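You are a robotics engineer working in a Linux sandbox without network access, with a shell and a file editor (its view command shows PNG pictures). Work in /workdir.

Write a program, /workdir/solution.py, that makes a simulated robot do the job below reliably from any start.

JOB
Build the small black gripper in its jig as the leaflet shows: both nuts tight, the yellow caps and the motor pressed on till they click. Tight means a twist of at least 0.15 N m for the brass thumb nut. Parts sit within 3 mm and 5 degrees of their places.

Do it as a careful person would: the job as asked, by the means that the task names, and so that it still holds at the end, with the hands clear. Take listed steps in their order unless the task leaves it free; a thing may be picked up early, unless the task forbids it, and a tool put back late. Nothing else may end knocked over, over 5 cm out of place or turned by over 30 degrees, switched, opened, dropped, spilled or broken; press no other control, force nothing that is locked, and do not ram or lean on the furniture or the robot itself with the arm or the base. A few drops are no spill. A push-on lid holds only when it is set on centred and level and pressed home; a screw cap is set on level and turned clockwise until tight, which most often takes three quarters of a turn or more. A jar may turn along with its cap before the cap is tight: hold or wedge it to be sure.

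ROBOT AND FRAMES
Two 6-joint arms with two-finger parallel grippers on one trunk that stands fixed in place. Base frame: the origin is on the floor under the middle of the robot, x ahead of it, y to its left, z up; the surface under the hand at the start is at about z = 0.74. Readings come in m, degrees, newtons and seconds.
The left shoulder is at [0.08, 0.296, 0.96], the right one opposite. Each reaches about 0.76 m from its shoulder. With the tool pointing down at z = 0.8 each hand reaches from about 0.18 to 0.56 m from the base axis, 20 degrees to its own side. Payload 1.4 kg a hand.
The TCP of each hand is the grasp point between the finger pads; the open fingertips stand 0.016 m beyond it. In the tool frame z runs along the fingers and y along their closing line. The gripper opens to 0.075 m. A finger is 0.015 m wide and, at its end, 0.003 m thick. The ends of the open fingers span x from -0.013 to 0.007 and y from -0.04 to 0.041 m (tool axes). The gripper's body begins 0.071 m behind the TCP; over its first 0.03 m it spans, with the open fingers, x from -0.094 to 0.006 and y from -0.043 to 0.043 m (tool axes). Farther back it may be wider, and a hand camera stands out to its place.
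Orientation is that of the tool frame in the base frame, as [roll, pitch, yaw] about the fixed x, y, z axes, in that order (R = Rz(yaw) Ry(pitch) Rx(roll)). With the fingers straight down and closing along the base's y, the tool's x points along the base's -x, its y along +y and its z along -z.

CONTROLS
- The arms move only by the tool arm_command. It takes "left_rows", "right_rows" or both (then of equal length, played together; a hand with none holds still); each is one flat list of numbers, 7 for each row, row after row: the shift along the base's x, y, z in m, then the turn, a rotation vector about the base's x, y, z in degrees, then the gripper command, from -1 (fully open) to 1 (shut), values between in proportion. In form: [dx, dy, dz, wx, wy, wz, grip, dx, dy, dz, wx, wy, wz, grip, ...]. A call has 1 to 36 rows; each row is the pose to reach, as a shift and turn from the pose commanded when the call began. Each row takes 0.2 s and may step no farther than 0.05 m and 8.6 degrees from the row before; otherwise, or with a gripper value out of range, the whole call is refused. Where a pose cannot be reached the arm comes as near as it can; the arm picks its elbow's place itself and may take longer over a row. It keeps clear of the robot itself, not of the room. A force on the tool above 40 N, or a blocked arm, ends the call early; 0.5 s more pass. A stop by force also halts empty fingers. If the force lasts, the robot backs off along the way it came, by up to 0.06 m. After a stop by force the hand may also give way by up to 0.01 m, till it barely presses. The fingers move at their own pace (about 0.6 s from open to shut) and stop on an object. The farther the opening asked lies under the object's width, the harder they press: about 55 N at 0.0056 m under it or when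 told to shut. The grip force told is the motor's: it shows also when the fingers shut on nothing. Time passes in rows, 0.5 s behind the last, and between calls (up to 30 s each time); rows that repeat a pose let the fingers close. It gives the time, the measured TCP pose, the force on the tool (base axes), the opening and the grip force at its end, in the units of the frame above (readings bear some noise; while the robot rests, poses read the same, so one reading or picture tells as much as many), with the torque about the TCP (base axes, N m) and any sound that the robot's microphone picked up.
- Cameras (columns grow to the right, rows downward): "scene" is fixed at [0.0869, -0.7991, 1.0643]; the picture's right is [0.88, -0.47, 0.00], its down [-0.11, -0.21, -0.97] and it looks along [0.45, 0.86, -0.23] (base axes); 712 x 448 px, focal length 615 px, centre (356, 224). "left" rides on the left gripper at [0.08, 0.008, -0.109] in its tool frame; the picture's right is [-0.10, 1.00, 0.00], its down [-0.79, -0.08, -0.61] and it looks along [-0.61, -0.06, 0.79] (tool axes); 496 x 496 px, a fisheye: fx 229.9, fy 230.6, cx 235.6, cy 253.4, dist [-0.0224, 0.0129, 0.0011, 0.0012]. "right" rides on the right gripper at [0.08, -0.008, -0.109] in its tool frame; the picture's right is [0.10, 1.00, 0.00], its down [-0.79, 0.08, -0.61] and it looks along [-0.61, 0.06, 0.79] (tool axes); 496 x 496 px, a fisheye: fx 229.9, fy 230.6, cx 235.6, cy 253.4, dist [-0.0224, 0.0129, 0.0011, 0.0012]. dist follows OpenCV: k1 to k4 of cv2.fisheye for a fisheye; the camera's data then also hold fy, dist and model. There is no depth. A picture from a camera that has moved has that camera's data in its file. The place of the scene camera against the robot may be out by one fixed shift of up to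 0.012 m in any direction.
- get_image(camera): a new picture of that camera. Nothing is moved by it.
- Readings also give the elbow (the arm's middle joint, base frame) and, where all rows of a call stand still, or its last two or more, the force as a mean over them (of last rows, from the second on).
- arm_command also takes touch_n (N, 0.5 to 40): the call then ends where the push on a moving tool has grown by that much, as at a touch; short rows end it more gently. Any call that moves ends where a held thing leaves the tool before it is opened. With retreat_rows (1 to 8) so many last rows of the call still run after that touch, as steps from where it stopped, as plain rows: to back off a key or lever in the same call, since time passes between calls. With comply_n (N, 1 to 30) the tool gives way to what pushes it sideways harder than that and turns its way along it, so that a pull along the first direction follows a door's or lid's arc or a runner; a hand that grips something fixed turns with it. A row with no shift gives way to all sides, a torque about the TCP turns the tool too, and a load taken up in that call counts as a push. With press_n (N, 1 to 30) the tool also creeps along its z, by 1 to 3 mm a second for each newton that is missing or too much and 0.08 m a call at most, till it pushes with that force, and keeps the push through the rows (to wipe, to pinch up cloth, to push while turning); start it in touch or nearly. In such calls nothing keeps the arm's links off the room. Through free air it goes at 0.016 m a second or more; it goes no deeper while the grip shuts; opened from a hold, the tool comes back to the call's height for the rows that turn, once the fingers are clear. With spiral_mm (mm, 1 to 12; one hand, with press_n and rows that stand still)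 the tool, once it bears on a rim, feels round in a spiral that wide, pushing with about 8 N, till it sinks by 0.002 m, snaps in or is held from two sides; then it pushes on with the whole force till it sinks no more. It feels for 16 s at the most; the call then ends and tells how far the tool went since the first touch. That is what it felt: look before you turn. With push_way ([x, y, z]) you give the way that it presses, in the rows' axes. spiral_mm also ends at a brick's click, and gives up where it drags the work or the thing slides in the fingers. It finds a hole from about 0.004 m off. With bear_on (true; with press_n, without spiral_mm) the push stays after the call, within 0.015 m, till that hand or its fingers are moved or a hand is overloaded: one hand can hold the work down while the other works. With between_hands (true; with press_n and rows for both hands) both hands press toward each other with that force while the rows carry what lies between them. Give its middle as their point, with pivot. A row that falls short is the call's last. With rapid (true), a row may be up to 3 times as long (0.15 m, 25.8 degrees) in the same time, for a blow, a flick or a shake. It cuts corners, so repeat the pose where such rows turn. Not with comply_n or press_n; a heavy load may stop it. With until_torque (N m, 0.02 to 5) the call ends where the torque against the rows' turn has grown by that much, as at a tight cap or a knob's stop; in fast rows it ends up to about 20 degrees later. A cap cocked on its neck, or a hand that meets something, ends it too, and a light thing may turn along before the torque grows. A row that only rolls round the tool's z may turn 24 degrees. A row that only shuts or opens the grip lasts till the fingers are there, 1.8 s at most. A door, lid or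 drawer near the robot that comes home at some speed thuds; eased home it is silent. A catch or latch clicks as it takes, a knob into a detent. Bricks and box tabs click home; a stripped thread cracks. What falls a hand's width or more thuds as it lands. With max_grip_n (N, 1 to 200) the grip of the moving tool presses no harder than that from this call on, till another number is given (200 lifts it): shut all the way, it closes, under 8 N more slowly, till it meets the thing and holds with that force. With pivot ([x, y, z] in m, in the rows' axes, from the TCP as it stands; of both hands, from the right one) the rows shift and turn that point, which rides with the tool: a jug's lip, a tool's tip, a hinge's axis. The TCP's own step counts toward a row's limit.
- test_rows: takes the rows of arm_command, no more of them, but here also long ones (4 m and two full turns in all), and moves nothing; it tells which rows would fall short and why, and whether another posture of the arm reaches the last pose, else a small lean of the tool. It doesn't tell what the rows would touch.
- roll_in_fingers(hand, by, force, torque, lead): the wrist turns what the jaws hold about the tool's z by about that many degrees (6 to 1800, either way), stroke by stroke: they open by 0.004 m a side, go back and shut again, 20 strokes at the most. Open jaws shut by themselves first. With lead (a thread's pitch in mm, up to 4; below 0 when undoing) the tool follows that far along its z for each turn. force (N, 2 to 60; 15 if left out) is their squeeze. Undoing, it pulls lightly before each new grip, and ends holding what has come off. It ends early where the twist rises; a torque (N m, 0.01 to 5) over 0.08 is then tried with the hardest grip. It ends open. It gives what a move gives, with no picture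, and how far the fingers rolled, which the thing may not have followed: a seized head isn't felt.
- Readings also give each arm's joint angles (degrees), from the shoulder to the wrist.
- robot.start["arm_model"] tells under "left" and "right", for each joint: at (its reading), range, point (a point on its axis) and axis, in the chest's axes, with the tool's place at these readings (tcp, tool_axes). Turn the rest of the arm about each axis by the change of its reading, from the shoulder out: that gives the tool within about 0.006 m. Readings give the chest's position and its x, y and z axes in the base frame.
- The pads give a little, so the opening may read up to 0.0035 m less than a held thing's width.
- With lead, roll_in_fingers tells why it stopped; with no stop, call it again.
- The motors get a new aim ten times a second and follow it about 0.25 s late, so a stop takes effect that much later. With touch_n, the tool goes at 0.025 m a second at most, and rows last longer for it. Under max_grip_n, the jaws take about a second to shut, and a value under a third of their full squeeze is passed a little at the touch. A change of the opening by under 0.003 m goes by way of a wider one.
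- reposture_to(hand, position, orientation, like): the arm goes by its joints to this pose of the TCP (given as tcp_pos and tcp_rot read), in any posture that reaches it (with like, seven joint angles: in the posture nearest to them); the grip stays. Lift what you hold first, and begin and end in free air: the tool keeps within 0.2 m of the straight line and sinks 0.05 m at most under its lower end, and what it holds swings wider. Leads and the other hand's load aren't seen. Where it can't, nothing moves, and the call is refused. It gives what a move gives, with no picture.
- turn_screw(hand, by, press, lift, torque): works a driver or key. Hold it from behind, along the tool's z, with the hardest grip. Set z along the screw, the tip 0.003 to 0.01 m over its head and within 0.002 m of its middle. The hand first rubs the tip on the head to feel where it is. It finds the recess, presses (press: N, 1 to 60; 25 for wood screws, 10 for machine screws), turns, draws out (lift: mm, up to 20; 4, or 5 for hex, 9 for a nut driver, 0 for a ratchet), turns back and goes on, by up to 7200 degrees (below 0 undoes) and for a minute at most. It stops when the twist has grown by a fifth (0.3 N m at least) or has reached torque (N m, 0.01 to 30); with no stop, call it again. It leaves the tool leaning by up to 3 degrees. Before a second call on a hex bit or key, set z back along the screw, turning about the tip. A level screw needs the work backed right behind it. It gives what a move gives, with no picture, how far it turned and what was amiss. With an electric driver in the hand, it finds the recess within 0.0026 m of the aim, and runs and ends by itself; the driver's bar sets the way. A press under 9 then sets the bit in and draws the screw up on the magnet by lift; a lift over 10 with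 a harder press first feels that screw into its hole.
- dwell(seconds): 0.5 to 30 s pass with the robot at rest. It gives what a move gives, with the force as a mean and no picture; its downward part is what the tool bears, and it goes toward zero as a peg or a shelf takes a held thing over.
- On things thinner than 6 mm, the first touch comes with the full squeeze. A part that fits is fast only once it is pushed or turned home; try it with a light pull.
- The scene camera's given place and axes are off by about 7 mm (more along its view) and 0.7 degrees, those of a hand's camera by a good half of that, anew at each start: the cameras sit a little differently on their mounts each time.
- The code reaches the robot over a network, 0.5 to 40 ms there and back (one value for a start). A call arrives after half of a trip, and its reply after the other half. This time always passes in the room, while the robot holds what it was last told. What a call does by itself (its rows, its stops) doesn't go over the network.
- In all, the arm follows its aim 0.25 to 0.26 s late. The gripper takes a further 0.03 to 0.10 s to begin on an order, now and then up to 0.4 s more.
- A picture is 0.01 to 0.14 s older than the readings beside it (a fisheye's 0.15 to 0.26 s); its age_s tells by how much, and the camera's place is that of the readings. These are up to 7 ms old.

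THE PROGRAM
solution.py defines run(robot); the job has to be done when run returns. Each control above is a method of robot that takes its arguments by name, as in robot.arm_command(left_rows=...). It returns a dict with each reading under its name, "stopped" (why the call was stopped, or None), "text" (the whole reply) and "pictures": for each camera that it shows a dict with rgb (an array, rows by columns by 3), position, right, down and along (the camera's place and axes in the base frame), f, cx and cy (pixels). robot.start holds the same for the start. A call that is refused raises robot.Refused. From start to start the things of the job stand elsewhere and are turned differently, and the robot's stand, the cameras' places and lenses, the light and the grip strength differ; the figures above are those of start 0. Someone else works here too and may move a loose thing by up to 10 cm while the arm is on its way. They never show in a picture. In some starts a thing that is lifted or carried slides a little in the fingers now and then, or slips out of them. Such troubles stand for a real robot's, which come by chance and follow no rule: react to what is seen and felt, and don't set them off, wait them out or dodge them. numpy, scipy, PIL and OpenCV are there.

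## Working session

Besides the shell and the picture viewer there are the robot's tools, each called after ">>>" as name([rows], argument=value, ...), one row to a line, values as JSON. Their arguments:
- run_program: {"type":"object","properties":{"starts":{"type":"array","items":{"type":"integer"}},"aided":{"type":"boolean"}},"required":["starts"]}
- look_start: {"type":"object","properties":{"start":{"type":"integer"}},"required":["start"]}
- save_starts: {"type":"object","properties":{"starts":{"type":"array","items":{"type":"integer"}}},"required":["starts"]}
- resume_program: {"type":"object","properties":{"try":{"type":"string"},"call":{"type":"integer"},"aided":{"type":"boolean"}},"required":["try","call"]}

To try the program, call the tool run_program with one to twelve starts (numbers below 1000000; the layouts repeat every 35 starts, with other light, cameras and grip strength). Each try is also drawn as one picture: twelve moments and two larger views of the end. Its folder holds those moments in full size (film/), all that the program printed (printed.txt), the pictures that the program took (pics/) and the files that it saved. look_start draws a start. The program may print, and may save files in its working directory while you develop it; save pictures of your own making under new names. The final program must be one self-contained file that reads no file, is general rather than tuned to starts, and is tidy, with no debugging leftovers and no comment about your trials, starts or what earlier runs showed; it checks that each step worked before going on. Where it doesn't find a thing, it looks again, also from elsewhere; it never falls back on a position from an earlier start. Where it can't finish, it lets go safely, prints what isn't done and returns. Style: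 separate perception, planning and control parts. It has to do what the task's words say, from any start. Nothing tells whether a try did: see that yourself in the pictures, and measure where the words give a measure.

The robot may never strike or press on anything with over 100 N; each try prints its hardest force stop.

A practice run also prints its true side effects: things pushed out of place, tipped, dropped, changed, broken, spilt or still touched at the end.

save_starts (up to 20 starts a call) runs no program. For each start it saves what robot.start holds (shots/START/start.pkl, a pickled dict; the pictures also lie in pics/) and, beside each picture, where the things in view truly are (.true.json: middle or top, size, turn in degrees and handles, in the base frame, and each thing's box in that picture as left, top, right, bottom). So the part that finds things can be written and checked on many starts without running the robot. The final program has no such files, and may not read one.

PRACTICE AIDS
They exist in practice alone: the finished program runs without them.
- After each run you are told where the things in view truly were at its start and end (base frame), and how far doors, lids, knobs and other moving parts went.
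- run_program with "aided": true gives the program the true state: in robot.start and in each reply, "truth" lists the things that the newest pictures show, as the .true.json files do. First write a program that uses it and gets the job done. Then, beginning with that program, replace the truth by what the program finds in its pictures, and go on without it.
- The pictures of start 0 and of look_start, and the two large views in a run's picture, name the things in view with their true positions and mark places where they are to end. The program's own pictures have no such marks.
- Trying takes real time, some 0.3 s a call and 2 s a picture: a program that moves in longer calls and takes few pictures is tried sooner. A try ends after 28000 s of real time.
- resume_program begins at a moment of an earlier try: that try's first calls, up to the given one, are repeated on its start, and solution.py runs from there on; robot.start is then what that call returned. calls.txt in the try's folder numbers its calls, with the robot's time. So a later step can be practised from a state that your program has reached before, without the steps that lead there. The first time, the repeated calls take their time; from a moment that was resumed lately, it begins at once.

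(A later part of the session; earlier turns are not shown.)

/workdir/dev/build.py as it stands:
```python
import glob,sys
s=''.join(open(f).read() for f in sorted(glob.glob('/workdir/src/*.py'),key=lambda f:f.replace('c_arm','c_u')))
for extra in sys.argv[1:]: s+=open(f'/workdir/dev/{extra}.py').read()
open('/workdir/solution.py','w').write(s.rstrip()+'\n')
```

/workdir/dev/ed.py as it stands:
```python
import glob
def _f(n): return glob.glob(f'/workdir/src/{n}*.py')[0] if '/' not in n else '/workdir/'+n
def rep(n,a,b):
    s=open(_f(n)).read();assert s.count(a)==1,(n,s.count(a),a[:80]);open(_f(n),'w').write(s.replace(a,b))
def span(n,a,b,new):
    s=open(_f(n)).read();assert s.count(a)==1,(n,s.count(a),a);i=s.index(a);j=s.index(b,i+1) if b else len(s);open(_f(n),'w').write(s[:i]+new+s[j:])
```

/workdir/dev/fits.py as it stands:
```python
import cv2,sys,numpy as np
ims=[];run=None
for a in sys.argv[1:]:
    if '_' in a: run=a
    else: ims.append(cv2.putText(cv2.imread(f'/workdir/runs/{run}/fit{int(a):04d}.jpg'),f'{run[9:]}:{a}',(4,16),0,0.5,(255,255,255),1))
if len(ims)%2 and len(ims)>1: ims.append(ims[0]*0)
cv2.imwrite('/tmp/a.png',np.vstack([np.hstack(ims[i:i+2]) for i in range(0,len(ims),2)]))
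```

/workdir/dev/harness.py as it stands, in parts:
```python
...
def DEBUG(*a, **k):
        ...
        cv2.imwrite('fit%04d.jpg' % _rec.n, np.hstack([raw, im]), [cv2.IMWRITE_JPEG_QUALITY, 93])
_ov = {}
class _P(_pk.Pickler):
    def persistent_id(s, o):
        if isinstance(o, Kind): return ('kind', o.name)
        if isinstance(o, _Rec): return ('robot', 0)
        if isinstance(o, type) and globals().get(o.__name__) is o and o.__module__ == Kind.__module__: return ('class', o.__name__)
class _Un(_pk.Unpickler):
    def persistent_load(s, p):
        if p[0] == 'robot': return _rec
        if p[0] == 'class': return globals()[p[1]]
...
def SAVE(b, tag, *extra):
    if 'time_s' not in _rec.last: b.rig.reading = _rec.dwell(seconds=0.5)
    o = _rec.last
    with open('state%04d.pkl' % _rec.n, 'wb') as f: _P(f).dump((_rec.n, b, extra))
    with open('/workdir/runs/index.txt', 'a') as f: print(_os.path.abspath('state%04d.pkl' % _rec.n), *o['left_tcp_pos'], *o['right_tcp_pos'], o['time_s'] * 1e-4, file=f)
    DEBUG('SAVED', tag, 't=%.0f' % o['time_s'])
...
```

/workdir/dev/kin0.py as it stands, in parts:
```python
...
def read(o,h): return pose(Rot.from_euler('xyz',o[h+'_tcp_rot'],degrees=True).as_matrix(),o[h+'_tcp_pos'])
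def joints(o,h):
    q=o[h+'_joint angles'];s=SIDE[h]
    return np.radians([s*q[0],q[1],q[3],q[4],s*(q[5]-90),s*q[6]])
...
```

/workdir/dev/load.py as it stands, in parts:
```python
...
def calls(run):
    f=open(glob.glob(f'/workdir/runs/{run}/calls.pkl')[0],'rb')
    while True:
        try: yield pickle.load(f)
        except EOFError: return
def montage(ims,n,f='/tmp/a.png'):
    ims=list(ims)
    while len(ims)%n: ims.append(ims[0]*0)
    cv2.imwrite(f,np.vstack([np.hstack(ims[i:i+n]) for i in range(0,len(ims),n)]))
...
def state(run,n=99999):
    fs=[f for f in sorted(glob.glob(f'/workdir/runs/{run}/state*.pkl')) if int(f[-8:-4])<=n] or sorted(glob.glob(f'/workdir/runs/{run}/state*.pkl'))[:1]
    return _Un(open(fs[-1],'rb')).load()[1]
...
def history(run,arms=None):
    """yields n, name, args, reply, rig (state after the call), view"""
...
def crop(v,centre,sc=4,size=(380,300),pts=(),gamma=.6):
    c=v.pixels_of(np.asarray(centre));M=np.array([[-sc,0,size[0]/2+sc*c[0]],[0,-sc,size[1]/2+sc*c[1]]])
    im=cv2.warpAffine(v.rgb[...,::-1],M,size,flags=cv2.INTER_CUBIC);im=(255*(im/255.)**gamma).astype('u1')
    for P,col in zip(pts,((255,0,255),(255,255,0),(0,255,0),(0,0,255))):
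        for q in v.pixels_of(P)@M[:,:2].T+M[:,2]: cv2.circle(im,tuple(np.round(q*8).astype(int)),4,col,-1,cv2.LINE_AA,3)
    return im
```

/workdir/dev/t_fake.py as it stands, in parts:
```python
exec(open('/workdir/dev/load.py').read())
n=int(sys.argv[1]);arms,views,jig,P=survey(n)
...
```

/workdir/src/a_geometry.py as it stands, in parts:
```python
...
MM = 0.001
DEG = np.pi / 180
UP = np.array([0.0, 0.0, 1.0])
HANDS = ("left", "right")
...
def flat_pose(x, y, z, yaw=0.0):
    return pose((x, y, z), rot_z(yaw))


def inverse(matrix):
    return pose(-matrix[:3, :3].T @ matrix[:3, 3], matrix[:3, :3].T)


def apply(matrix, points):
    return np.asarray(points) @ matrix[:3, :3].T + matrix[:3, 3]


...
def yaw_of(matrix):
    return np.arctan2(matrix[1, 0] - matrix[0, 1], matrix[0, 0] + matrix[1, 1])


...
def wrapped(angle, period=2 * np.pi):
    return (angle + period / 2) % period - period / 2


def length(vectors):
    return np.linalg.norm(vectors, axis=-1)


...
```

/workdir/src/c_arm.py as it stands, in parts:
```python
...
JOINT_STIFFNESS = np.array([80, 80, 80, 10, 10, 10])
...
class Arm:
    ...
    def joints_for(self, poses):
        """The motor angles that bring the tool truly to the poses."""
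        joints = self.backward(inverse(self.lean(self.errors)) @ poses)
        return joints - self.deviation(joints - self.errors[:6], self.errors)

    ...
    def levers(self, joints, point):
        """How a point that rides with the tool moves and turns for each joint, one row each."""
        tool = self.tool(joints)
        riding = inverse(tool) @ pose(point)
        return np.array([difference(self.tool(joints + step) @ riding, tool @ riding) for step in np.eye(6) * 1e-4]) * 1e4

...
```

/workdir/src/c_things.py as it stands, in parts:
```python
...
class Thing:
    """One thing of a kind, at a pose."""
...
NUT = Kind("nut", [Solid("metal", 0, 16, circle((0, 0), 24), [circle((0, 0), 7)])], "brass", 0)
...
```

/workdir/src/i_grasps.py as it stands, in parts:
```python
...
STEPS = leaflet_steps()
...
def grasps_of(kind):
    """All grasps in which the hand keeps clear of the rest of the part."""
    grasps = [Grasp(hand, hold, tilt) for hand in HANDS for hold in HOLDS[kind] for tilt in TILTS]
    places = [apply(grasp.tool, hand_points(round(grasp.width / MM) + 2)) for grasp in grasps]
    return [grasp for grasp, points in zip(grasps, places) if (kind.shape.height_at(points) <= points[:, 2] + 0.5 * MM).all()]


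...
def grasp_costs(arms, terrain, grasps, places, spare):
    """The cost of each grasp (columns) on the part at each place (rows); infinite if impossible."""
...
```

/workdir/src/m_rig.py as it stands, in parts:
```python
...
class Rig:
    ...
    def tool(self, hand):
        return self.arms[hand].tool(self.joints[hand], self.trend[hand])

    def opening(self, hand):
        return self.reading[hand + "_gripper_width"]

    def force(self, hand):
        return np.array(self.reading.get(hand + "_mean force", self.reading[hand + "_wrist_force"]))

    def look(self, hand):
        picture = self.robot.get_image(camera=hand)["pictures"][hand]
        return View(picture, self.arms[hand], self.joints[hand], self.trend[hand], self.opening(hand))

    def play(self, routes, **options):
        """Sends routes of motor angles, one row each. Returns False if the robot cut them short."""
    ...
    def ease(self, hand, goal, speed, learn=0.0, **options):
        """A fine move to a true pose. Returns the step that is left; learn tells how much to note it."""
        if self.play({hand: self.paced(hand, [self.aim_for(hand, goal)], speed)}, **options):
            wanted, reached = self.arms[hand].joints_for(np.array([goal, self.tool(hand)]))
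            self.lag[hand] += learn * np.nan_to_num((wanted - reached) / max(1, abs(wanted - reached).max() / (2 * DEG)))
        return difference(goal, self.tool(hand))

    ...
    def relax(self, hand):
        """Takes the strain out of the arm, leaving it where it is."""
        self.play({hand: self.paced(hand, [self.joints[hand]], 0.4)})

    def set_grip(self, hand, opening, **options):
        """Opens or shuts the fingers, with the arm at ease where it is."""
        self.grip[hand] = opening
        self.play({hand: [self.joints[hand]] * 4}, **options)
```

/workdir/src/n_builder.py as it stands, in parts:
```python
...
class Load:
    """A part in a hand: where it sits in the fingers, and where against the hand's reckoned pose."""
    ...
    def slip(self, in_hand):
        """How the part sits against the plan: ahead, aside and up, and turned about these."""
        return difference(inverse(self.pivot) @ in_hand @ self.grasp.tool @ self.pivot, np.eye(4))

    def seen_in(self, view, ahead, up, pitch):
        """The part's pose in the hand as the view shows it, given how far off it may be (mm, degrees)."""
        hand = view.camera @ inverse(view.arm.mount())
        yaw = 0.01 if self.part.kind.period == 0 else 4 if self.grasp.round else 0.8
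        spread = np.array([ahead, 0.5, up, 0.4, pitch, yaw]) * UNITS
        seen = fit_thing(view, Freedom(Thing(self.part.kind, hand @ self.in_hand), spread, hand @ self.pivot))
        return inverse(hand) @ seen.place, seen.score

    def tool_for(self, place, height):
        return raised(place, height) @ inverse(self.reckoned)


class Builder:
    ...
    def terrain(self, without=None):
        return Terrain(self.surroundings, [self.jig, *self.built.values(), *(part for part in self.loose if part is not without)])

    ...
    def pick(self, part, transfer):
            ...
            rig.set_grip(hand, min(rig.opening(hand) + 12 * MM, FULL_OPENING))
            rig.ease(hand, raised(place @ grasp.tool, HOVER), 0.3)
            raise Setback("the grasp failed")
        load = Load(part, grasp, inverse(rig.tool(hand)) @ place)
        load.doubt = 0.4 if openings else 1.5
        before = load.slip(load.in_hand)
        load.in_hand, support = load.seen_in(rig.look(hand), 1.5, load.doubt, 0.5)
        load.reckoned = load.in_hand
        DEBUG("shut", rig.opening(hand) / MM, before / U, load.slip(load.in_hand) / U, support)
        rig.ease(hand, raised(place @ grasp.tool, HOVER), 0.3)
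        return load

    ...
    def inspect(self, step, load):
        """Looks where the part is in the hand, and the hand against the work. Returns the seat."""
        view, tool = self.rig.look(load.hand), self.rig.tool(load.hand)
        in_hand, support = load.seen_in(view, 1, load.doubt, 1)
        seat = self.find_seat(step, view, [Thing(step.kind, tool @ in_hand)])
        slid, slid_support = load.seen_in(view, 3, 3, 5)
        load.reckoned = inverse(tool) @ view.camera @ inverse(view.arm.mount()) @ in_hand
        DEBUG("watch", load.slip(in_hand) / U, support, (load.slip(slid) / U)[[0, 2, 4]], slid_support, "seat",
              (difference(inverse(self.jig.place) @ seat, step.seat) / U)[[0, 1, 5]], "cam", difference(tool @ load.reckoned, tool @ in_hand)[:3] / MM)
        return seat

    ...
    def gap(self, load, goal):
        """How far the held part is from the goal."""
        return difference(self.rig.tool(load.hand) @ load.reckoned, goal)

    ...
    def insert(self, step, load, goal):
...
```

```bash
cd /workdir && cat > /tmp/e.py <<'EOF'
import sys; sys.path.insert(0,'/workdir/dev')
from ed import *
rep('n_builder','''        slid, slid_support = load.seen_in(view, 3, 3, 5)
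''','')
rep('n_builder','''(load.slip(slid) / U)[[0, 2, 4]], slid_support, ''','''TRUE(Thing(step.kind, tool @ in_hand)), ''')
rep('n_builder','''load.slip(load.in_hand) / U, support)''','''load.slip(load.in_hand) / U, support, TRUE(Thing(part.kind, rig.tool(hand) @ load.in_hand)))''')
rep('dev/harness.py','_ov = {}\n','''_ov = {}
def TRUE(thing):
    T = _rec.last.get('truth') or []
    T = T.get('things', []) if isinstance(T, dict) else T
    T = [t for t in T if thing.kind.name.split()[-1] in t['name'].split()[-1]]
    if not T: return ''
    t = min(T, key=lambda t: length(np.array(t['centre']) - thing.middle))
    return 'TRUE %s' % np.r_[(t['centre'] - thing.middle) / MM, wrapped(t['yaw'] - yaw_of(thing.place) / DEG, thing.kind.period / DEG or 360), t.get('tilt', 0)]
''')
EOF
python /tmp/e.py; grep -B8 "cv2.error" runs/018_start41/log.txt | head -30; python - <<'EOF'
exec(open('/workdir/dev/load.py').read())
for n,k,o in calls('018_start41'):
    if n=='get_image': t=o['truth']
print(type(t)); print(t[:2] if isinstance(t,list) else t.keys())
EOF
dev/lg 018_start41
```

```text
  File "solution.py", line 733, in sweep
    strength = sighting.view.edge_strength(places, sighting.normals[some], sighting.edges.materials[some], blur)
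  File "solution.py", line 613, in edge_strength
    fall = -(sample(across, pixels) * normals[..., :1] + sample(down, pixels) * normals[..., 1:])
             ~~~~~~^^^^^^^^^^^^^^^^
  File "solution.py", line 556, in sample
    return cv2.remap(image, pixels.astype(np.float32), None, cv2.INTER_LINEAR)
           ~~~~~~~~~^^^^^^^^^^^^^^^^^^^^^^^^^^^^^^^^^^^^^^^^^^^^^^^^^^^^^^^^^^
cv2.error: OpenCV(4.12.0) /io/opencv/modules/imgproc/src/imgwarp.cpp:1713: error: (-215:Assertion failed) dst.cols < SHRT_MAX && dst.rows < SHRT_MAX && src.cols < SHRT_MAX && src.rows < SHRT_MAX in function 'remap'
<class 'list'>
[{'name': 'gripper body', 'centre': [0.567, -0.065, 0.767], 'size': [0.11, 0.093, 0.035], 'yaw': -90.0, 'tilt': 0, 'foot_top_z': [0.75, 0.785]}, {'name': 'brass gear link', 'centre': [0.59, -0.037, 0.77], 'size': [0.066, 0.035, 0.024], 'yaw': 51.0, 'tilt': 0, 'foot_top_z': [0.758, 0.782]}]
674 resumed /workdir/runs/017_start41/state0674.pkl .14
674 == cover right 54.00 40.00 True 2.17
676 hover [-1.6 -.1 -.5 .2] .67
679 touch [-.9 0 -4.3 0 .2 0]
680 floor .68 [-1.4 -.3 -.2 -.1 .4 0]
682 shut 52.90 [-1.2 0 -.3 0 .5 0] [-.8 .3 -1.3 -.1 .5 -.4] .58
686 Traceback (most recent call last):
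```

```bash
cd /workdir && python dev/build.py x1 harness && python -c "import solution"
```

```text
(no output)
```

>>> resume_program(try="017_start41", call=674, aided=true)

```text
start 41: the program ran to its end; ended at 1295 s after 46 calls; force stops 0; side effects: grip nut0 is still touched; picture: runs/019_start41/film.png
truly, at the start (base frame, m): gripper body middle [0.642, 0.105, 0.757], turned -91.0 degrees; brass gear link middle [0.683, 0.255, 0.752], turned 63.0 degrees; idler link middle [0.42, 0.173, 0.752], turned 1.0 degrees; left gripper finger middle [0.645, 0.384, 0.753], turned 58.0 degrees; finger pad middle [0.387, 0.281, 0.748], turned 121.0 degrees; steel gear link middle [0.44, -0.239, 0.752], turned 3.0 degrees; idler link middle [0.393, -0.054, 0.752], turned 134.0 degrees; right gripper finger middle [0.325, -0.266, 0.753], turned 86.0 degrees; finger pad middle [0.401, -0.172, 0.748], turned -94.0 degrees; drive pinion middle [0.561, 0.306, 0.751], turned 39.0 degrees; gear sensor middle [0.56, 0.229, 0.744], turned 96.0 degrees; gripper cover middle [0.602, -0.239, 0.743], turned -144.0 degrees; pin cap middle [0.335, 0.33, 0.746], turned 151.0 degrees; pin cap middle [0.635, 0.191, 0.746], turned 45.0 degrees; brass thumb nut middle [0.352, -0.325, 0.748], turned -45.0 degrees; pin cap middle [0.578, -0.396, 0.746], turned 49.0 degrees
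truly, at the end (base frame, m): gripper body middle [0.566, -0.065, 0.768], turned -90.0 degrees; brass gear link middle [0.589, -0.037, 0.771], turned 51.0 degrees; idler link middle [0.617, -0.041, 0.771], turned 51.0 degrees; left gripper finger middle [0.644, -0.029, 0.779], turned -89.0 degrees; finger pad middle [0.68, -0.083, 0.789], turned 92.0 degrees; steel gear link middle [0.59, -0.094, 0.771], turned -50.0 degrees; idler link middle [0.617, -0.089, 0.771], turned -49.0 degrees; right gripper finger middle [0.644, -0.099, 0.779], turned -88.0 degrees; finger pad middle [0.674, -0.042, 0.782], turned -89.0 degrees; drive pinion middle [0.553, -0.049, 0.769], turned -18.0 degrees; gear sensor middle [0.551, -0.084, 0.762], turned -90.0 degrees; gripper cover middle [0.575, -0.066, 0.771], turned -90.0 degrees; pin cap middle [0.631, -0.105, 0.782], turned 163.0 degrees; pin cap middle [0.607, -0.114, 0.782], turned 76.0 degrees; brass thumb nut middle [0.551, -0.019, 0.787], turned -57.0 degrees; pin cap middle [0.606, -0.017, 0.782], turned 60.0 degrees
ile "solution.py", line 1762, in insert
    raise RuntimeError("stop")
RuntimeError: stop

real 145 cpu 1
```

```bash
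cd /workdir && dev/lg 019_start41
```

```text
674 resumed /workdir/runs/017_start41/state0674.pkl .14
674 == cover right 54.00 40.00 True 2.17
676 hover [-1.6 -.1 -.5 .2] .67
679 touch [-.8 .1 -4.2 0 .1 -.2]
680 floor .90 [-1.7 0 -.2 0 .2 -.3]
682 shut 52.90 [-1.0 0 -.1 0 .2 0] [-.7 .3 -1.4 -.3 .2 -.2] .58 TRUE [6.3 -.2 .6 -.1 0]
686 watch [-.4 .4 -1.7 -.3 .1 -.4] .42 TRUE [7.5 -2.2 .9 .1 1.0] seat [-.4 .6 -.5] cam [-.6 -.9 .1]
688 watch [-.9 .3 -1.6 -.3 .1 -.3] .44 TRUE [7.0 -1.8 .2 .1 0] seat [-.4 .3 .1] cam [-1.0 -.6 -.1]
689 SAVED above cover t=1240
691 stir 15.00 1.50 1.50 [-.8 -1.4 8.6 -.5 .4 .2]
691 peck [0 0 0] [-.9 .1 -1.3] [-1.4 .8 8.6]
692 stir -1.00 1.50 1.00 [.3 .6 .1 0 -.1 .1]
697 seated [-.7 .2 -.2 -.3 1.2 .2] .42
698 SAVED cover t=1257
698 == left nut right 24.00 24.00 True 1.29
700 hover [-.6 -.1 -.8 0] .56
703 touch [-.4 .7 -4.8 -.1 0 .1]
704 floor .95 [-2.5 .1 3.0 -.1 0 .2]
707 shut 21.30 [-.8 0 -1.7 0 .2 0] [-1.1 .1 -1.9 0 .8 0] .62 TRUE [5.8 2.1 -.7 -65.9 0]
711 watch [-1.1 .1 -2.2 0 1.5 0] .56 TRUE [8.4 .4 .4 -67.5 1.0] seat [.6 -.2 0] cam [.4 -.1 .8]
713 watch [-1.3 0 -2.0 -.1 1.5 0] .52 TRUE [8.4 .2 -.4 -67.0 2.0] seat [.6 .7 0] cam [0 0 .2]
714 SAVED above left nut t=1280
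716 stir 9.00 1.50 1.50 [2.0 1.0 12.9 .2 -.5 0]
716 peck [0 0 0] [-1.7 -.2 -4.0] [2.2 .6 12.9]
720 stir 9.00 1.50 1.50 [-1.4 -.4 6.6 -.1 .5 -.1]
720 peck [-1.0 0 0] [.1 .4 -3.2] [-2.4 -.1 6.6]
720 SAVED on left nut t=1295
720 Traceback (most recent call last):
```

View /workdir/runs/019_start41/film.png

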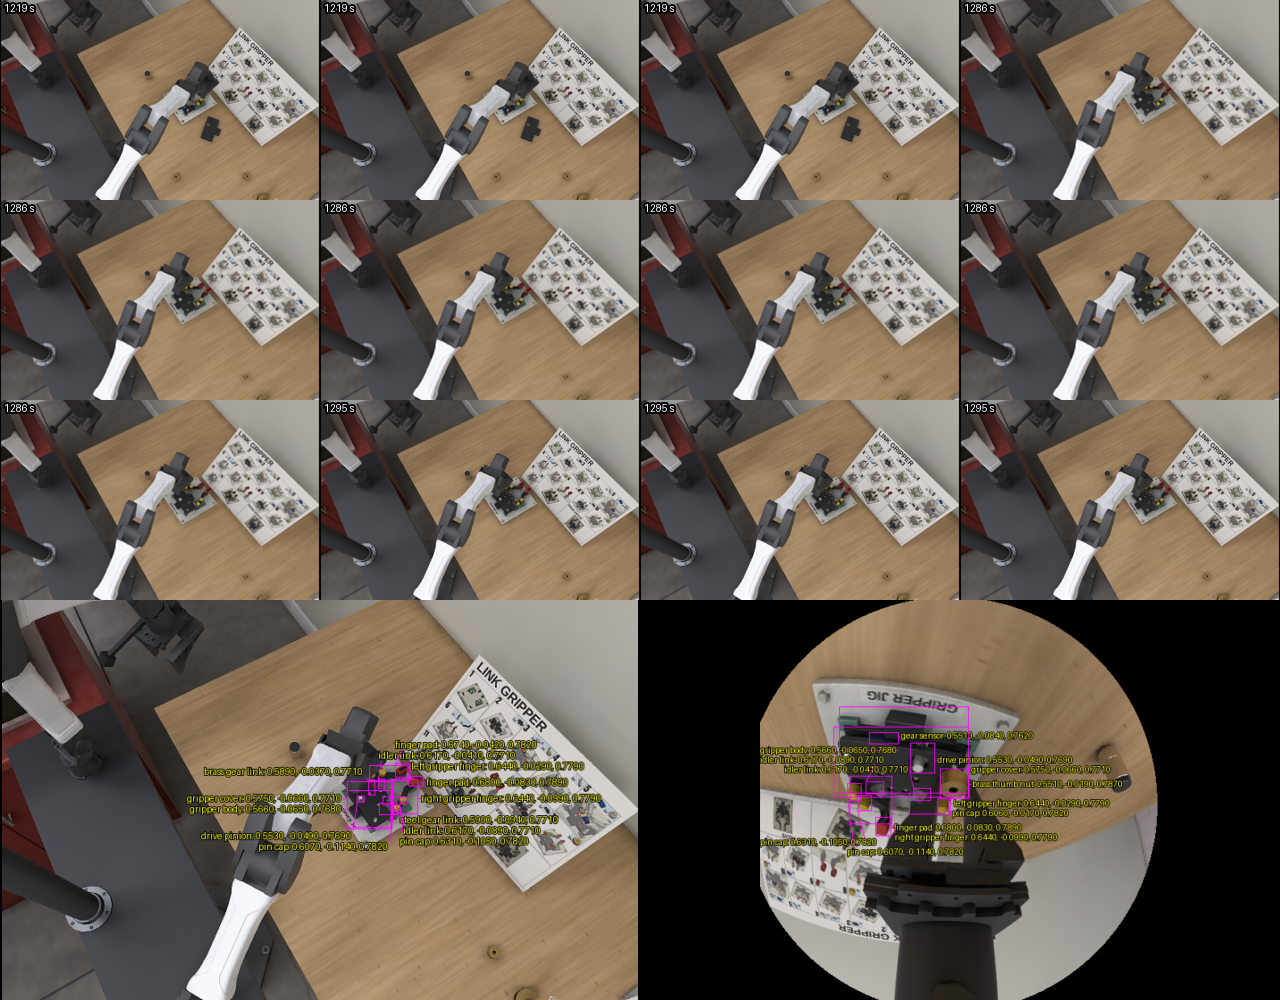

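```bash
cd /workdir && python dev/fits.py 019_start41 688 697 700 707 711 713
```

```text
[ WARN:0@0.009] global loadsave.cpp:275 findDecoder imread_('/workdir/runs/019_start41/fit0700.jpg'): can't open/read file: check file path/integrity
Traceback (most recent call last):
  File "/workdir/dev/fits.py", line 7, in <module>
    cv2.imwrite('/tmp/a.png',np.vstack([np.hstack(ims[i:i+2]) for i in range(0,len(ims),2)]))
                                        ~~~~~~~~~^^^^^^^^^^^^
ValueError: all the input arrays must have same number of dimensions, but the array at index 0 has 1 dimension(s) and the array at index 1 has 3 dimension(s)
```

View /tmp/a.png

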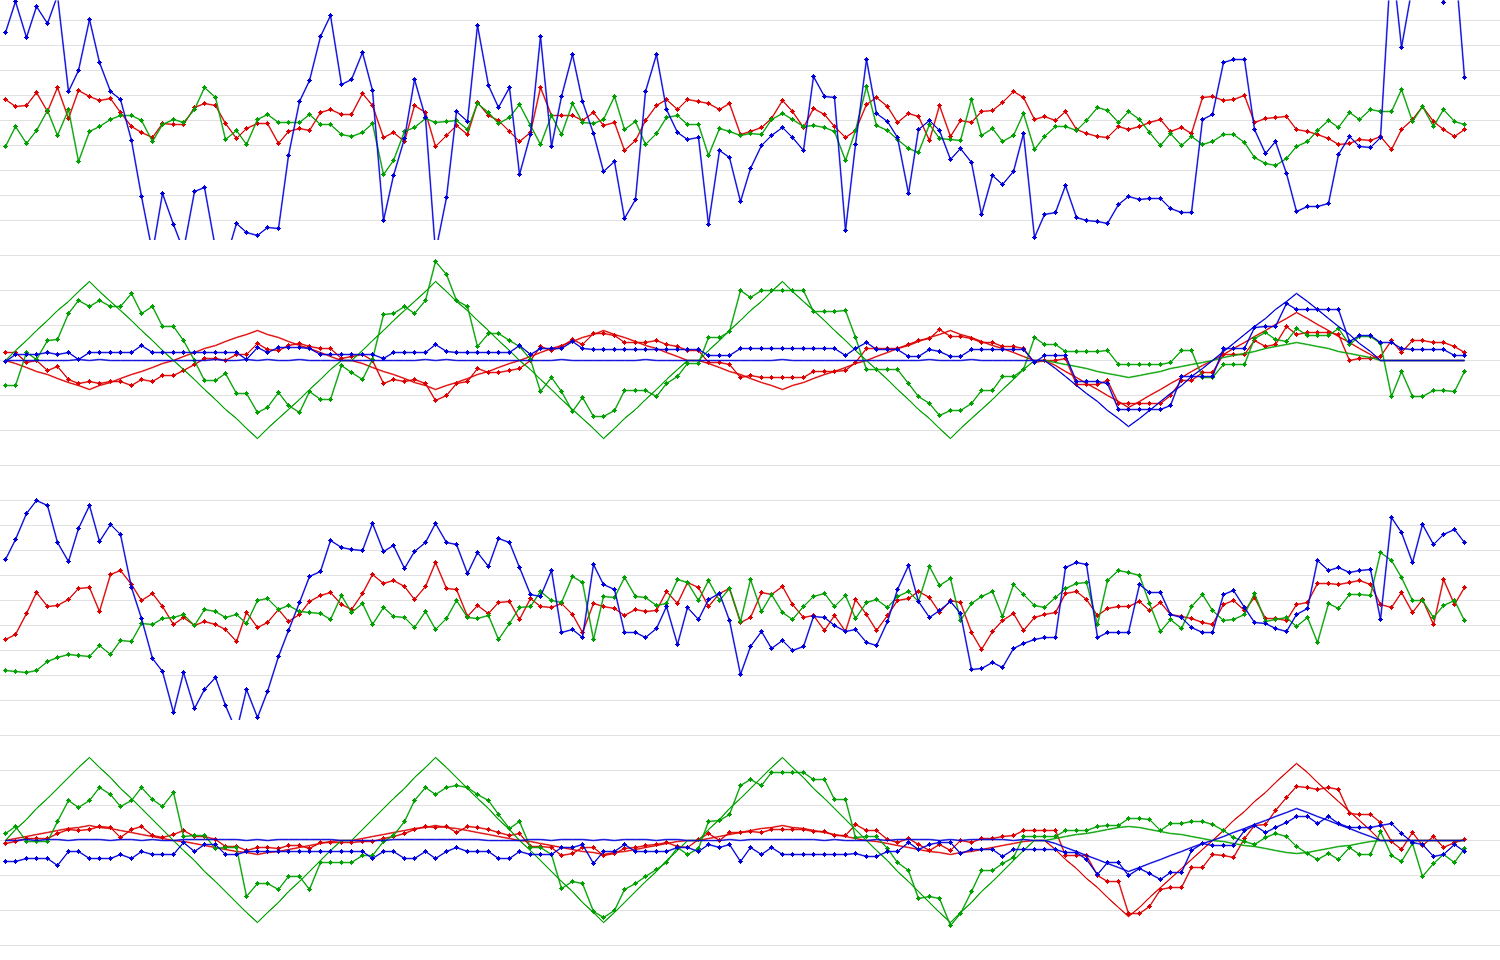

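```bash
cd /workdir && python - <<'EOF'
exec(open('/workdir/dev/load.py').read())
b=state('019_start41',698)
ims=[]
for n,name,k,o,rig,v in history('019_start41'):
    if v is not None and n in(700,707,711,713):
        t=min([t for t in o['truth'] if 'nut' in t['name']],key=lambda t:length(t['centre']-rig.tool('right')[:3,3])); print(n,t)
        ims.append(crop(v,np.array(t['centre'])-(0.006,0,0),5,(380,330)))
    if n==697:
        ims.append(crop(v,apply(b.jig.place,(-0.046,-0.028,0.028)),5,(380,330)));ims.append(crop(v,apply(b.jig.place,(0.046,-0.028,0.028)),5,(380,330)))
montage(ims,3)
EOF
```

```text
700 {'name': 'brass thumb nut', 'centre': [0.352, -0.325, 0.748], 'size': [0.024, 0.024, 0.016], 'yaw': -45.0, 'tilt': 0, 'foot_top_z': [0.74, 0.756]}
707 {'name': 'brass thumb nut', 'centre': [0.352, -0.327, 0.748], 'size': [0.024, 0.024, 0.016], 'yaw': -46.0, 'tilt': 0, 'foot_top_z': [0.74, 0.756]}
711 {'name': 'brass thumb nut', 'centre': [0.549, -0.02, 0.806], 'size': [0.024, 0.024, 0.016], 'yaw': -57.0, 'tilt': 1, 'foot_top_z': [0.798, 0.814]}
713 {'name': 'brass thumb nut', 'centre': [0.551, -0.02, 0.797], 'size': [0.024, 0.024, 0.016], 'yaw': -57.0, 'tilt': 2, 'foot_top_z': [0.789, 0.806]}
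```

View /tmp/a.png

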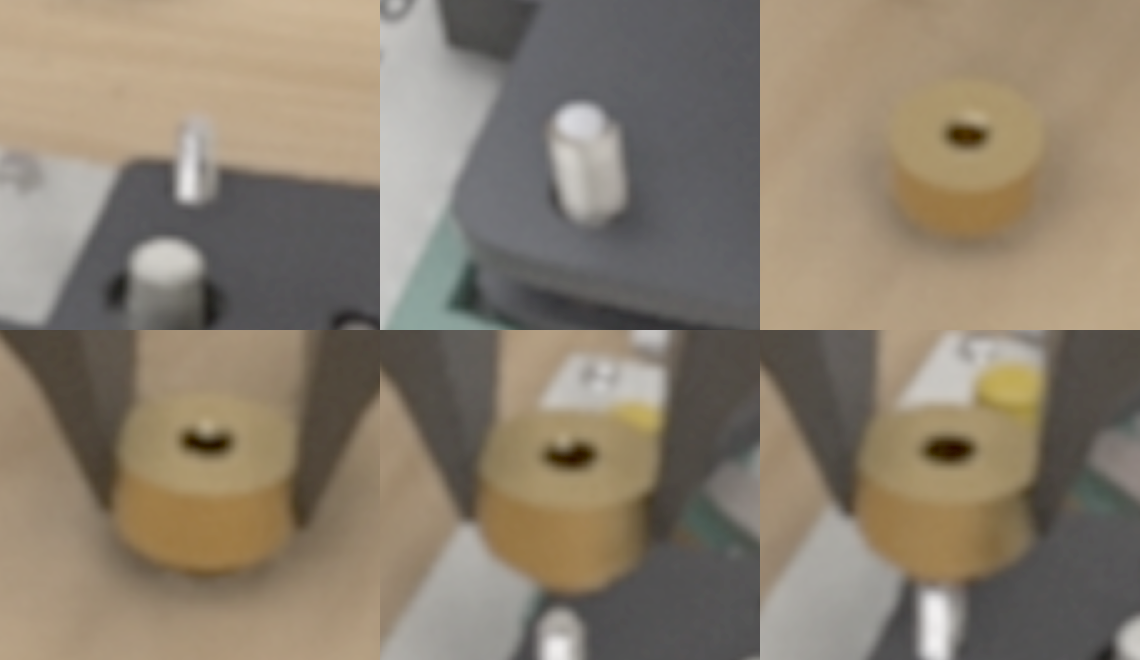

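```bash
cd /workdir && cat > dev/x2.py <<'EOF'
def strokes(b, seat, hands=HANDS):
    out = []
    yaws = np.arange(-200, 201, 5) * DEG
    for g in grasps_of(NUT):
        if g.hand not in hands: continue
        places = [flat_pose(*seat[:3, 3], y) for y in yaws]
        ok = np.isfinite(grasp_costs(b.arms, b.terrain(), [g], places, 12 * MM)[:, 0])
        lab, n = ndimage.label(ok)
        if n:
            k = np.argmax(np.bincount(lab)[1:]) + 1
            out.append((g, yaws[lab == k].max(), yaws[lab == k].min()))
    return out
def nut(b, seat):
    b.rig.look('right'); T = _rec.last['truth']
    t = min([t for t in T if 'nut' in t['name']], key=lambda t: length(t['centre'] - seat[:3, 3])); c = [t for t in T if 'cover' in t['name']][0]
    return np.array(t['centre']) / MM, t['yaw'], t['tilt'], 'cover', np.array(c['centre']) / MM, c['yaw'], c['tilt']
def experiment(b, label, load, goal):
    rig = b.rig; hand = load.hand; arm = b.arms[hand]; step = STEPS[label]; b.loose.remove(load.part)
    S = strokes(b, goal)
    DEBUG([(g.hand[0], round(g.tilt / DEG), round(a / DEG), round(c / DEG)) for g, a, c in S], yaw_of(goal) / DEG)
    g, first, last = [s for s in S if s[0].hand == hand and abs(s[0].tilt - load.grasp.tilt) < 0.01][0]
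    def sweep_(y0, y1, h, force, step=5):
        ys = np.linspace(y0, y1, int(abs(y1 - y0) / (step * DEG)) + 2)[1:]
        tools = np.array([load.tool_for(flat_pose(*goal[:3, 3], y), h) for y in ys])
        js = arm.joints_for(tools)
        js = np.array([j + (-force * UP) @ arm.levers(j, goal[:3, 3])[:, :3].T / JOINT_STIFFNESS for j in js])
        rig.play({hand: js})
        tau = (js[-1] - rig.joints[hand]) * JOINT_STIFFNESS
        w = np.linalg.solve(arm.levers(rig.joints[hand], goal[:3, 3]), tau)
        return b.gap(load, flat_pose(*goal[:3, 3], y1)) / U, 'W', w * (1, 1, 1, 100, 100, 100), 'M', np.array(rig.reading[hand + '_moment']) * 100
    y = yaw_of(goal); h = b.gap(load, goal)[2]
    DEBUG(*nut(b, goal))
    for k in range(6):
        while y > last + 12 * DEG:
            y1 = max(y - 40 * DEG, last + 10 * DEG)
            r = sweep_(y, y1, h, 1.5); y = y1; h = r[0][2] * MM
            DEBUG(k, y / DEG, *r, *nut(b, goal))
            if r[2][5] < -30: return
        rig.relax(hand); rig.set_grip(hand, 0.036)
        DEBUG('open', *nut(b, goal))
        y1 = first - 10 * DEG
        sweep_(y, y1, h + 0.002, 0, 7); y = y1
        DEBUG(rig.ease(hand, load.tool_for(flat_pose(*goal[:3, 3], y), h), 0.1) / U)
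        rig.set_grip(hand, 0.0, max_grip_n=12); rig.set_grip(hand, 0.0)
        DEBUG('shut', rig.opening(hand) / MM, rig.reading[hand + '_grasp_force'])
        SAVE(b, 'stroke', label, load, goal)
EOF
python dev/build.py x2 harness && python -c "import solution"
```

```text
(no output)
```

>>> resume_program(try="019_start41", call=720, aided=true)

```text
start 41: the program ran to its end; ended at 1297 s after 3 calls; force stops 0; side effects: grip nut0 is still touched; picture: runs/020_start41/film.png
truly, at the start (base frame, m): gripper body middle [0.642, 0.105, 0.757], turned -91.0 degrees; brass gear link middle [0.683, 0.255, 0.752], turned 63.0 degrees; idler link middle [0.42, 0.173, 0.752], turned 1.0 degrees; left gripper finger middle [0.645, 0.384, 0.753], turned 58.0 degrees; finger pad middle [0.387, 0.281, 0.748], turned 121.0 degrees; steel gear link middle [0.44, -0.239, 0.752], turned 3.0 degrees; idler link middle [0.393, -0.054, 0.752], turned 134.0 degrees; right gripper finger middle [0.325, -0.266, 0.753], turned 86.0 degrees; finger pad middle [0.401, -0.172, 0.748], turned -94.0 degrees; drive pinion middle [0.561, 0.306, 0.751], turned 39.0 degrees; gear sensor middle [0.56, 0.229, 0.744], turned 96.0 degrees; gripper cover middle [0.602, -0.239, 0.743], turned -144.0 degrees; pin cap middle [0.335, 0.33, 0.746], turned 151.0 degrees; pin cap middle [0.635, 0.191, 0.746], turned 45.0 degrees; brass thumb nut middle [0.352, -0.325, 0.748], turned -45.0 degrees; pin cap middle [0.578, -0.396, 0.746], turned 49.0 degrees
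truly, at the end (base frame, m): gripper body middle [0.566, -0.066, 0.768], turned -90.0 degrees; brass gear link middle [0.589, -0.037, 0.771], turned 51.0 degrees; idler link middle [0.617, -0.041, 0.771], turned 51.0 degrees; left gripper finger middle [0.644, -0.029, 0.779], turned -88.0 degrees; finger pad middle [0.678, -0.085, 0.796], turned 93.0 degrees; steel gear link middle [0.59, -0.094, 0.771], turned -50.0 degrees; idler link middle [0.617, -0.089, 0.771], turned -49.0 degrees; right gripper finger middle [0.644, -0.099, 0.779], turned -87.0 degrees; finger pad middle [0.674, -0.042, 0.782], turned -88.0 degrees; drive pinion middle [0.553, -0.049, 0.769], turned -18.0 degrees; gear sensor middle [0.551, -0.084, 0.762], turned -90.0 degrees; gripper cover middle [0.575, -0.066, 0.77], turned -90.0 degrees; pin cap middle [0.631, -0.105, 0.782], turned 163.0 degrees; pin cap middle [0.607, -0.114, 0.781], turned 76.0 degrees; brass thumb nut middle [0.551, -0.02, 0.787], turned -76.0 degrees; pin cap middle [0.606, -0.017, 0.782], turned 60.0 degrees
real 10 cpu 1
```

```bash
cd /workdir && W=700 dev/lg 020_start41
```

```text
720 resumed /workdir/runs/019_start41/state0720.pkl .63
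720 [('l', 24, -15, -50), ('l', 30, 10, -80), ('l', 35, 20, -90), ('l', 40, 25, -95), ('l', 45, 30, -95), ('l', 50, 30, -100), ('r', -20, 150, 145), ('r', -10, 150, 150), ('r', 24, 80, -20), ('r', 30, 90, -30), ('r', 35, 95, -35), ('r', 40, 100, -35), ('r', 45, 100, -40), ('r', 50, 100, -40)] 10.01
721 [551.0 -19.0 787.0] -56.00 1 cover [575.0 -66.0 770.0] -89.00 0
723 0 -10.00 [.7 .2 6.5 .2 -.2 .5] W [12.6 8.9 .4 -233.2 367.8 -84.7] M [-9.0 15.0 6.0] [551.0 -20.0 787.0] -76.00 1 cover [575.0 -66.0 770.0] -90.00 0
```

```bash
cd /workdir && cat > /tmp/e.py <<'EOF'
import sys; sys.path.insert(0,'/workdir/dev')
from ed import *
span('dev/x2.py',"        tau = (js","    y = yaw_of(goal); h",'''        F = rig.force(hand); M = np.array(rig.reading[hand + '_moment']) + np.cross(rig.tool(hand)[:3, 3] - goal[:3, 3], F)
        return b.gap(load, flat_pose(*goal[:3, 3], y1)) / U, 'F', F, 'M', M[2]
''')
rep('dev/x2.py',"if r[2][5] < -30: return","if r[4] > 0.45: return")
rep('dev/x2.py',"    DEBUG([(g.hand[0]","    ([(g.hand[0]")
rep('dev/x2.py',"        y1 = first - 10 * DEG\n","""        if k == 0:
            g, first, last = [s for s in S if s[0].hand == hand and abs(s[0].tilt - 35 * DEG) < 0.01][0]
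            load = Load(load.part, g, inverse(g.tool))
            rig.ease(hand, load.tool_for(flat_pose(*goal[:3, 3], y), h + 0.002), 0.2)
        y1 = first - 10 * DEG
""")
EOF
python /tmp/e.py; python dev/build.py x2 harness && python -c "import solution"
```

```text
(no output)
```

>>> resume_program(try="019_start41", call=720, aided=true)

```text
start 41: the program ran to its end; ended at 1396 s after 76 calls; force stops 0; side effects: none; picture: runs/021_start41/film.png
truly, at the start (base frame, m): gripper body middle [0.642, 0.105, 0.757], turned -91.0 degrees; brass gear link middle [0.683, 0.255, 0.752], turned 63.0 degrees; idler link middle [0.42, 0.173, 0.752], turned 1.0 degrees; left gripper finger middle [0.645, 0.384, 0.753], turned 58.0 degrees; finger pad middle [0.387, 0.281, 0.748], turned 121.0 degrees; steel gear link middle [0.44, -0.239, 0.752], turned 3.0 degrees; idler link middle [0.393, -0.054, 0.752], turned 134.0 degrees; right gripper finger middle [0.325, -0.266, 0.753], turned 86.0 degrees; finger pad middle [0.401, -0.172, 0.748], turned -94.0 degrees; drive pinion middle [0.561, 0.306, 0.751], turned 39.0 degrees; gear sensor middle [0.56, 0.229, 0.744], turned 96.0 degrees; gripper cover middle [0.602, -0.239, 0.743], turned -144.0 degrees; pin cap middle [0.335, 0.33, 0.746], turned 151.0 degrees; pin cap middle [0.635, 0.191, 0.746], turned 45.0 degrees; brass thumb nut middle [0.352, -0.325, 0.748], turned -45.0 degrees; pin cap middle [0.578, -0.396, 0.746], turned 49.0 degrees
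truly, at the end (base frame, m): gripper body middle [0.566, -0.065, 0.767], turned -90.0 degrees; brass gear link middle [0.589, -0.037, 0.77], turned 51.0 degrees; idler link middle [0.617, -0.041, 0.77], turned 51.0 degrees; left gripper finger middle [0.644, -0.03, 0.779], turned -89.0 degrees; finger pad middle [0.68, -0.084, 0.789], turned 92.0 degrees; steel gear link middle [0.589, -0.093, 0.77], turned -50.0 degrees; idler link middle [0.617, -0.089, 0.77], turned -49.0 degrees; right gripper finger middle [0.643, -0.099, 0.779], turned -88.0 degrees; finger pad middle [0.674, -0.043, 0.782], turned -88.0 degrees; drive pinion middle [0.553, -0.049, 0.769], turned -18.0 degrees; gripper cover middle [0.575, -0.065, 0.77], turned -90.0 degrees; pin cap middle [0.631, -0.104, 0.782], turned 163.0 degrees; pin cap middle [0.606, -0.114, 0.781], turned 75.0 degrees; brass thumb nut middle [0.552, -0.019, 0.786], turned -138.0 degrees; pin cap middle [0.606, -0.017, 0.781], turned 59.0 degrees; pin cap middle [0.63, -0.025, 0.782], turned -98.0 degrees
real 383 cpu 1
```

```bash
cd /workdir && W=300 dev/lg 021_start41 | sed 's/\.0*\b\([] ]\)/\1/g'
```

```text
720 resumed /workdir/runs/019_start41/state0720.pkl .63
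721 [551 -19 787] -56 1 cover [575 -66 770] -89 0
723 0 -10 [.6 .5 6 .1 -.1 .6] F [-7 -5.2 1.2] M .12 [551 -20 787] -76 0 cover [575 -66 770] -90 0
726 open [551 -20 787] -76 0 cover [575 -66 770] -90 1
729 [-.9 -.8 -3.5 0 .3 .1]
731 shut 21.80 15.20
731 SAVED stroke t=1309
733 1 45 [2 0 8.1 .4 -.1 .3] F [2.2 .8 1.9] M .04 [552 -19 787] -114 0 cover [576 -66 770] -90 1
735 1 5 [.8 -.2 7.9 .4 0 .4] F [-2.2 -1.3 .9] M .02 [551 -20 786] -153 0 cover [575 -66 770] -90 1
737 1 -25 [1.4 0 7.3 .7 -.1 .4] F [-7.4 -6.2 1.2] M .14 [551 -20 786] 177 0 cover [575 -66 770] -90 1
740 open [551 -20 786] 177 0 cover [575 -66 770] -90 1
742 [-1.6 -.4 -2.5 -.2 .4 .3]
744 shut 23.10 13.50
744 SAVED stroke t=1326
746 2 45 [1.4 -.2 10 .4 -.1 .3] F [2.2 1 2.5] M .07 [551 -20 786] 139 0 cover [575 -66 770] -90 1
748 2 5 [.9 .2 10.4 .4 -.3 .3] F [5.2 3.6 .5] M .08 [551 -20 786] 99 0 cover [575 -66 770] -90 1
750 2 -25 [.8 .4 9.4 .8 0 .2] F [-5.3 -4.3 .3] M .13 [551 -20 786] 70 0 cover [575 -66 770] -90 1
753 open [551 -20 786] 70 0 cover [575 -66 770] -90 1
755 [-1.2 -.6 -3 -.1 .4 -.1]
757 shut 22.60 8.30
757 SAVED stroke t=1344
759 3 45 [1.1 -.5 9.8 .3 .1 .6] F [1.1 .5 1.5] M .04 [551 -20 786] 30 0 cover [575 -66 770] -90 1
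761 3 5 [2 -2.2 10 .3 -.3 .1] F [4.1 1.9 -.1] M .05 [551 -20 786] -11 0 cover [575 -66 770] -90 1
763 3 -25 [1 .1 9.4 .7 -.1 .3] F [-2.8 -3.3 .1] M .10 [551 -20 786] -42 0 cover [575 -66 770] -90 1
766 open [551 -20 786] -42 0 cover [575 -66 770] -90 1
768 [-1.8 -1 -3.7 0 .3 0]
770 shut 21.70 10.70
770 SAVED stroke t=1361
772 4 45 [-.1 -.3 14.1 .3 .4 .3] F [-1.4 -1.4 3.4] M .06 [551 -19 786] -69 0 cover [575 -65 770] -90 1
774 4 5 [-.2 -.5 14.6 .7 -.1 .5] F [1.4 1 .1] M .09 [551 -19 786] -108 0 cover [575 -65 770] -90 1
776 4 -25 [.1 1 14 .9 .4 .4] F [-4 -4.1 -.3] M .08 [551 -19 786] -138 0 cover [575 -65 770] -90 1
779 open [551 -19 786] -138 0 cover [575 -65 770] -90 1
781 [-2.5 -1.6 -4 -.2 .5 .1]
783 shut  .30
783 SAVED stroke t=1378
785 5 45 [3 -.1 18 .3 -.4 .3] F [-2.7 -1.3 2.8] M .04 [552 -19 786] -138 0 cover [575 -65 770] -90 1
787 5 5 [.3 -3 18.5 .2 -.2 .2] F [.3 -.2 -.8] M .05 [552 -19 786] -138 0 cover [575 -65 770] -90 1
789 5 -25 [-.1 -3.6 18.3 -.1 .2 .1] F [-5.1 -4.5 .4] M .09 [552 -19 786] -138 0 cover [575 -65 770] -90 1
792 open [552 -19 786] -138 0 cover [575 -65 770] -90 1
794 [-1.2 .5 -3.7 .1 .3 .1]
796 shut  11.30
796 SAVED stroke t=1396
```

```bash
cd /workdir && cat > /tmp/e.py <<'EOF'
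import sys; sys.path.insert(0,'/workdir/dev')
from ed import *
span('dev/x2.py',"    for k in range(6):",None,'''    for k in range(26):
        y1 = last + 10 * DEG
        r = sweep_(y, y1, h, 1.0, 7); y = y1
        DEBUG(k, *r, *(nut(b, goal)[:3] if k % 2 or r[4] > 0.2 else ()))
        if r[4] > 0.25: SAVE(b, 'stroke', label, load, goal); return
        rig.set_grip(hand, 0.036)
        if k == 0:
            g, first, last = [s for s in S if s[0].hand == hand and abs(s[0].tilt - 35 * DEG) < 0.01][0]
            load = Load(load.part, g, inverse(g.tool))
            rig.ease(hand, load.tool_for(flat_pose(*goal[:3, 3], y), h), 0.2)
        y1 = first - 10 * DEG
        r = sweep_(y, y1, 0.002, 0, 7); y = y1
        rig.set_grip(hand, 0.0, max_grip_n=12); h = b.gap(load, goal)[2]
        DEBUG('shut', r[0][:3], rig.opening(hand) / MM, rig.reading[hand + '_grasp_force'], h / MM)
''')
EOF
python /tmp/e.py; python dev/build.py x2 harness && python -c "import solution"
```

```text
(no output)
```

>>> resume_program(try="019_start41", call=720, aided=true)

```text
start 41: the program ran to its end; ended at 1565 s after 120 calls; force stops 0; side effects: grip nut0 is still touched; picture: runs/022_start41/film.png
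truly, at the start (base frame, m): gripper body middle [0.642, 0.105, 0.757], turned -91.0 degrees; brass gear link middle [0.683, 0.255, 0.752], turned 63.0 degrees; idler link middle [0.42, 0.173, 0.752], turned 1.0 degrees; left gripper finger middle [0.645, 0.384, 0.753], turned 58.0 degrees; finger pad middle [0.387, 0.281, 0.748], turned 121.0 degrees; steel gear link middle [0.44, -0.239, 0.752], turned 3.0 degrees; idler link middle [0.393, -0.054, 0.752], turned 134.0 degrees; right gripper finger middle [0.325, -0.266, 0.753], turned 86.0 degrees; finger pad middle [0.401, -0.172, 0.748], turned -94.0 degrees; drive pinion middle [0.561, 0.306, 0.751], turned 39.0 degrees; gear sensor middle [0.56, 0.229, 0.744], turned 96.0 degrees; gripper cover middle [0.602, -0.239, 0.743], turned -144.0 degrees; pin cap middle [0.335, 0.33, 0.746], turned 151.0 degrees; pin cap middle [0.635, 0.191, 0.746], turned 45.0 degrees; brass thumb nut middle [0.352, -0.325, 0.748], turned -45.0 degrees; pin cap middle [0.578, -0.396, 0.746], turned 49.0 degrees
truly, at the end (base frame, m): gripper body middle [0.566, -0.065, 0.768], turned -90.0 degrees; brass gear link middle [0.589, -0.037, 0.77], turned 49.0 degrees; idler link middle [0.617, -0.041, 0.77], turned 49.0 degrees; left gripper finger middle [0.645, -0.03, 0.779], turned -88.0 degrees; finger pad middle [0.68, -0.084, 0.789], turned 92.0 degrees; steel gear link middle [0.589, -0.093, 0.77], turned -50.0 degrees; idler link middle [0.617, -0.089, 0.77], turned -49.0 degrees; right gripper finger middle [0.644, -0.099, 0.779], turned -88.0 degrees; finger pad middle [0.675, -0.043, 0.782], turned -88.0 degrees; drive pinion middle [0.553, -0.049, 0.769], turned -18.0 degrees; gripper cover middle [0.576, -0.065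, 0.77], turned -90.0 degrees; pin cap middle [0.631, -0.105, 0.782], turned 163.0 degrees; pin cap middle [0.607, -0.114, 0.781], turned 76.0 degrees; brass thumb nut middle [0.551, -0.019, 0.781], turned -82.0 degrees; pin cap middle [0.607, -0.017, 0.781], turned 58.0 degrees; pin cap middle [0.631, -0.025, 0.782], turned -99.0 degrees
real 792 cpu 2
```

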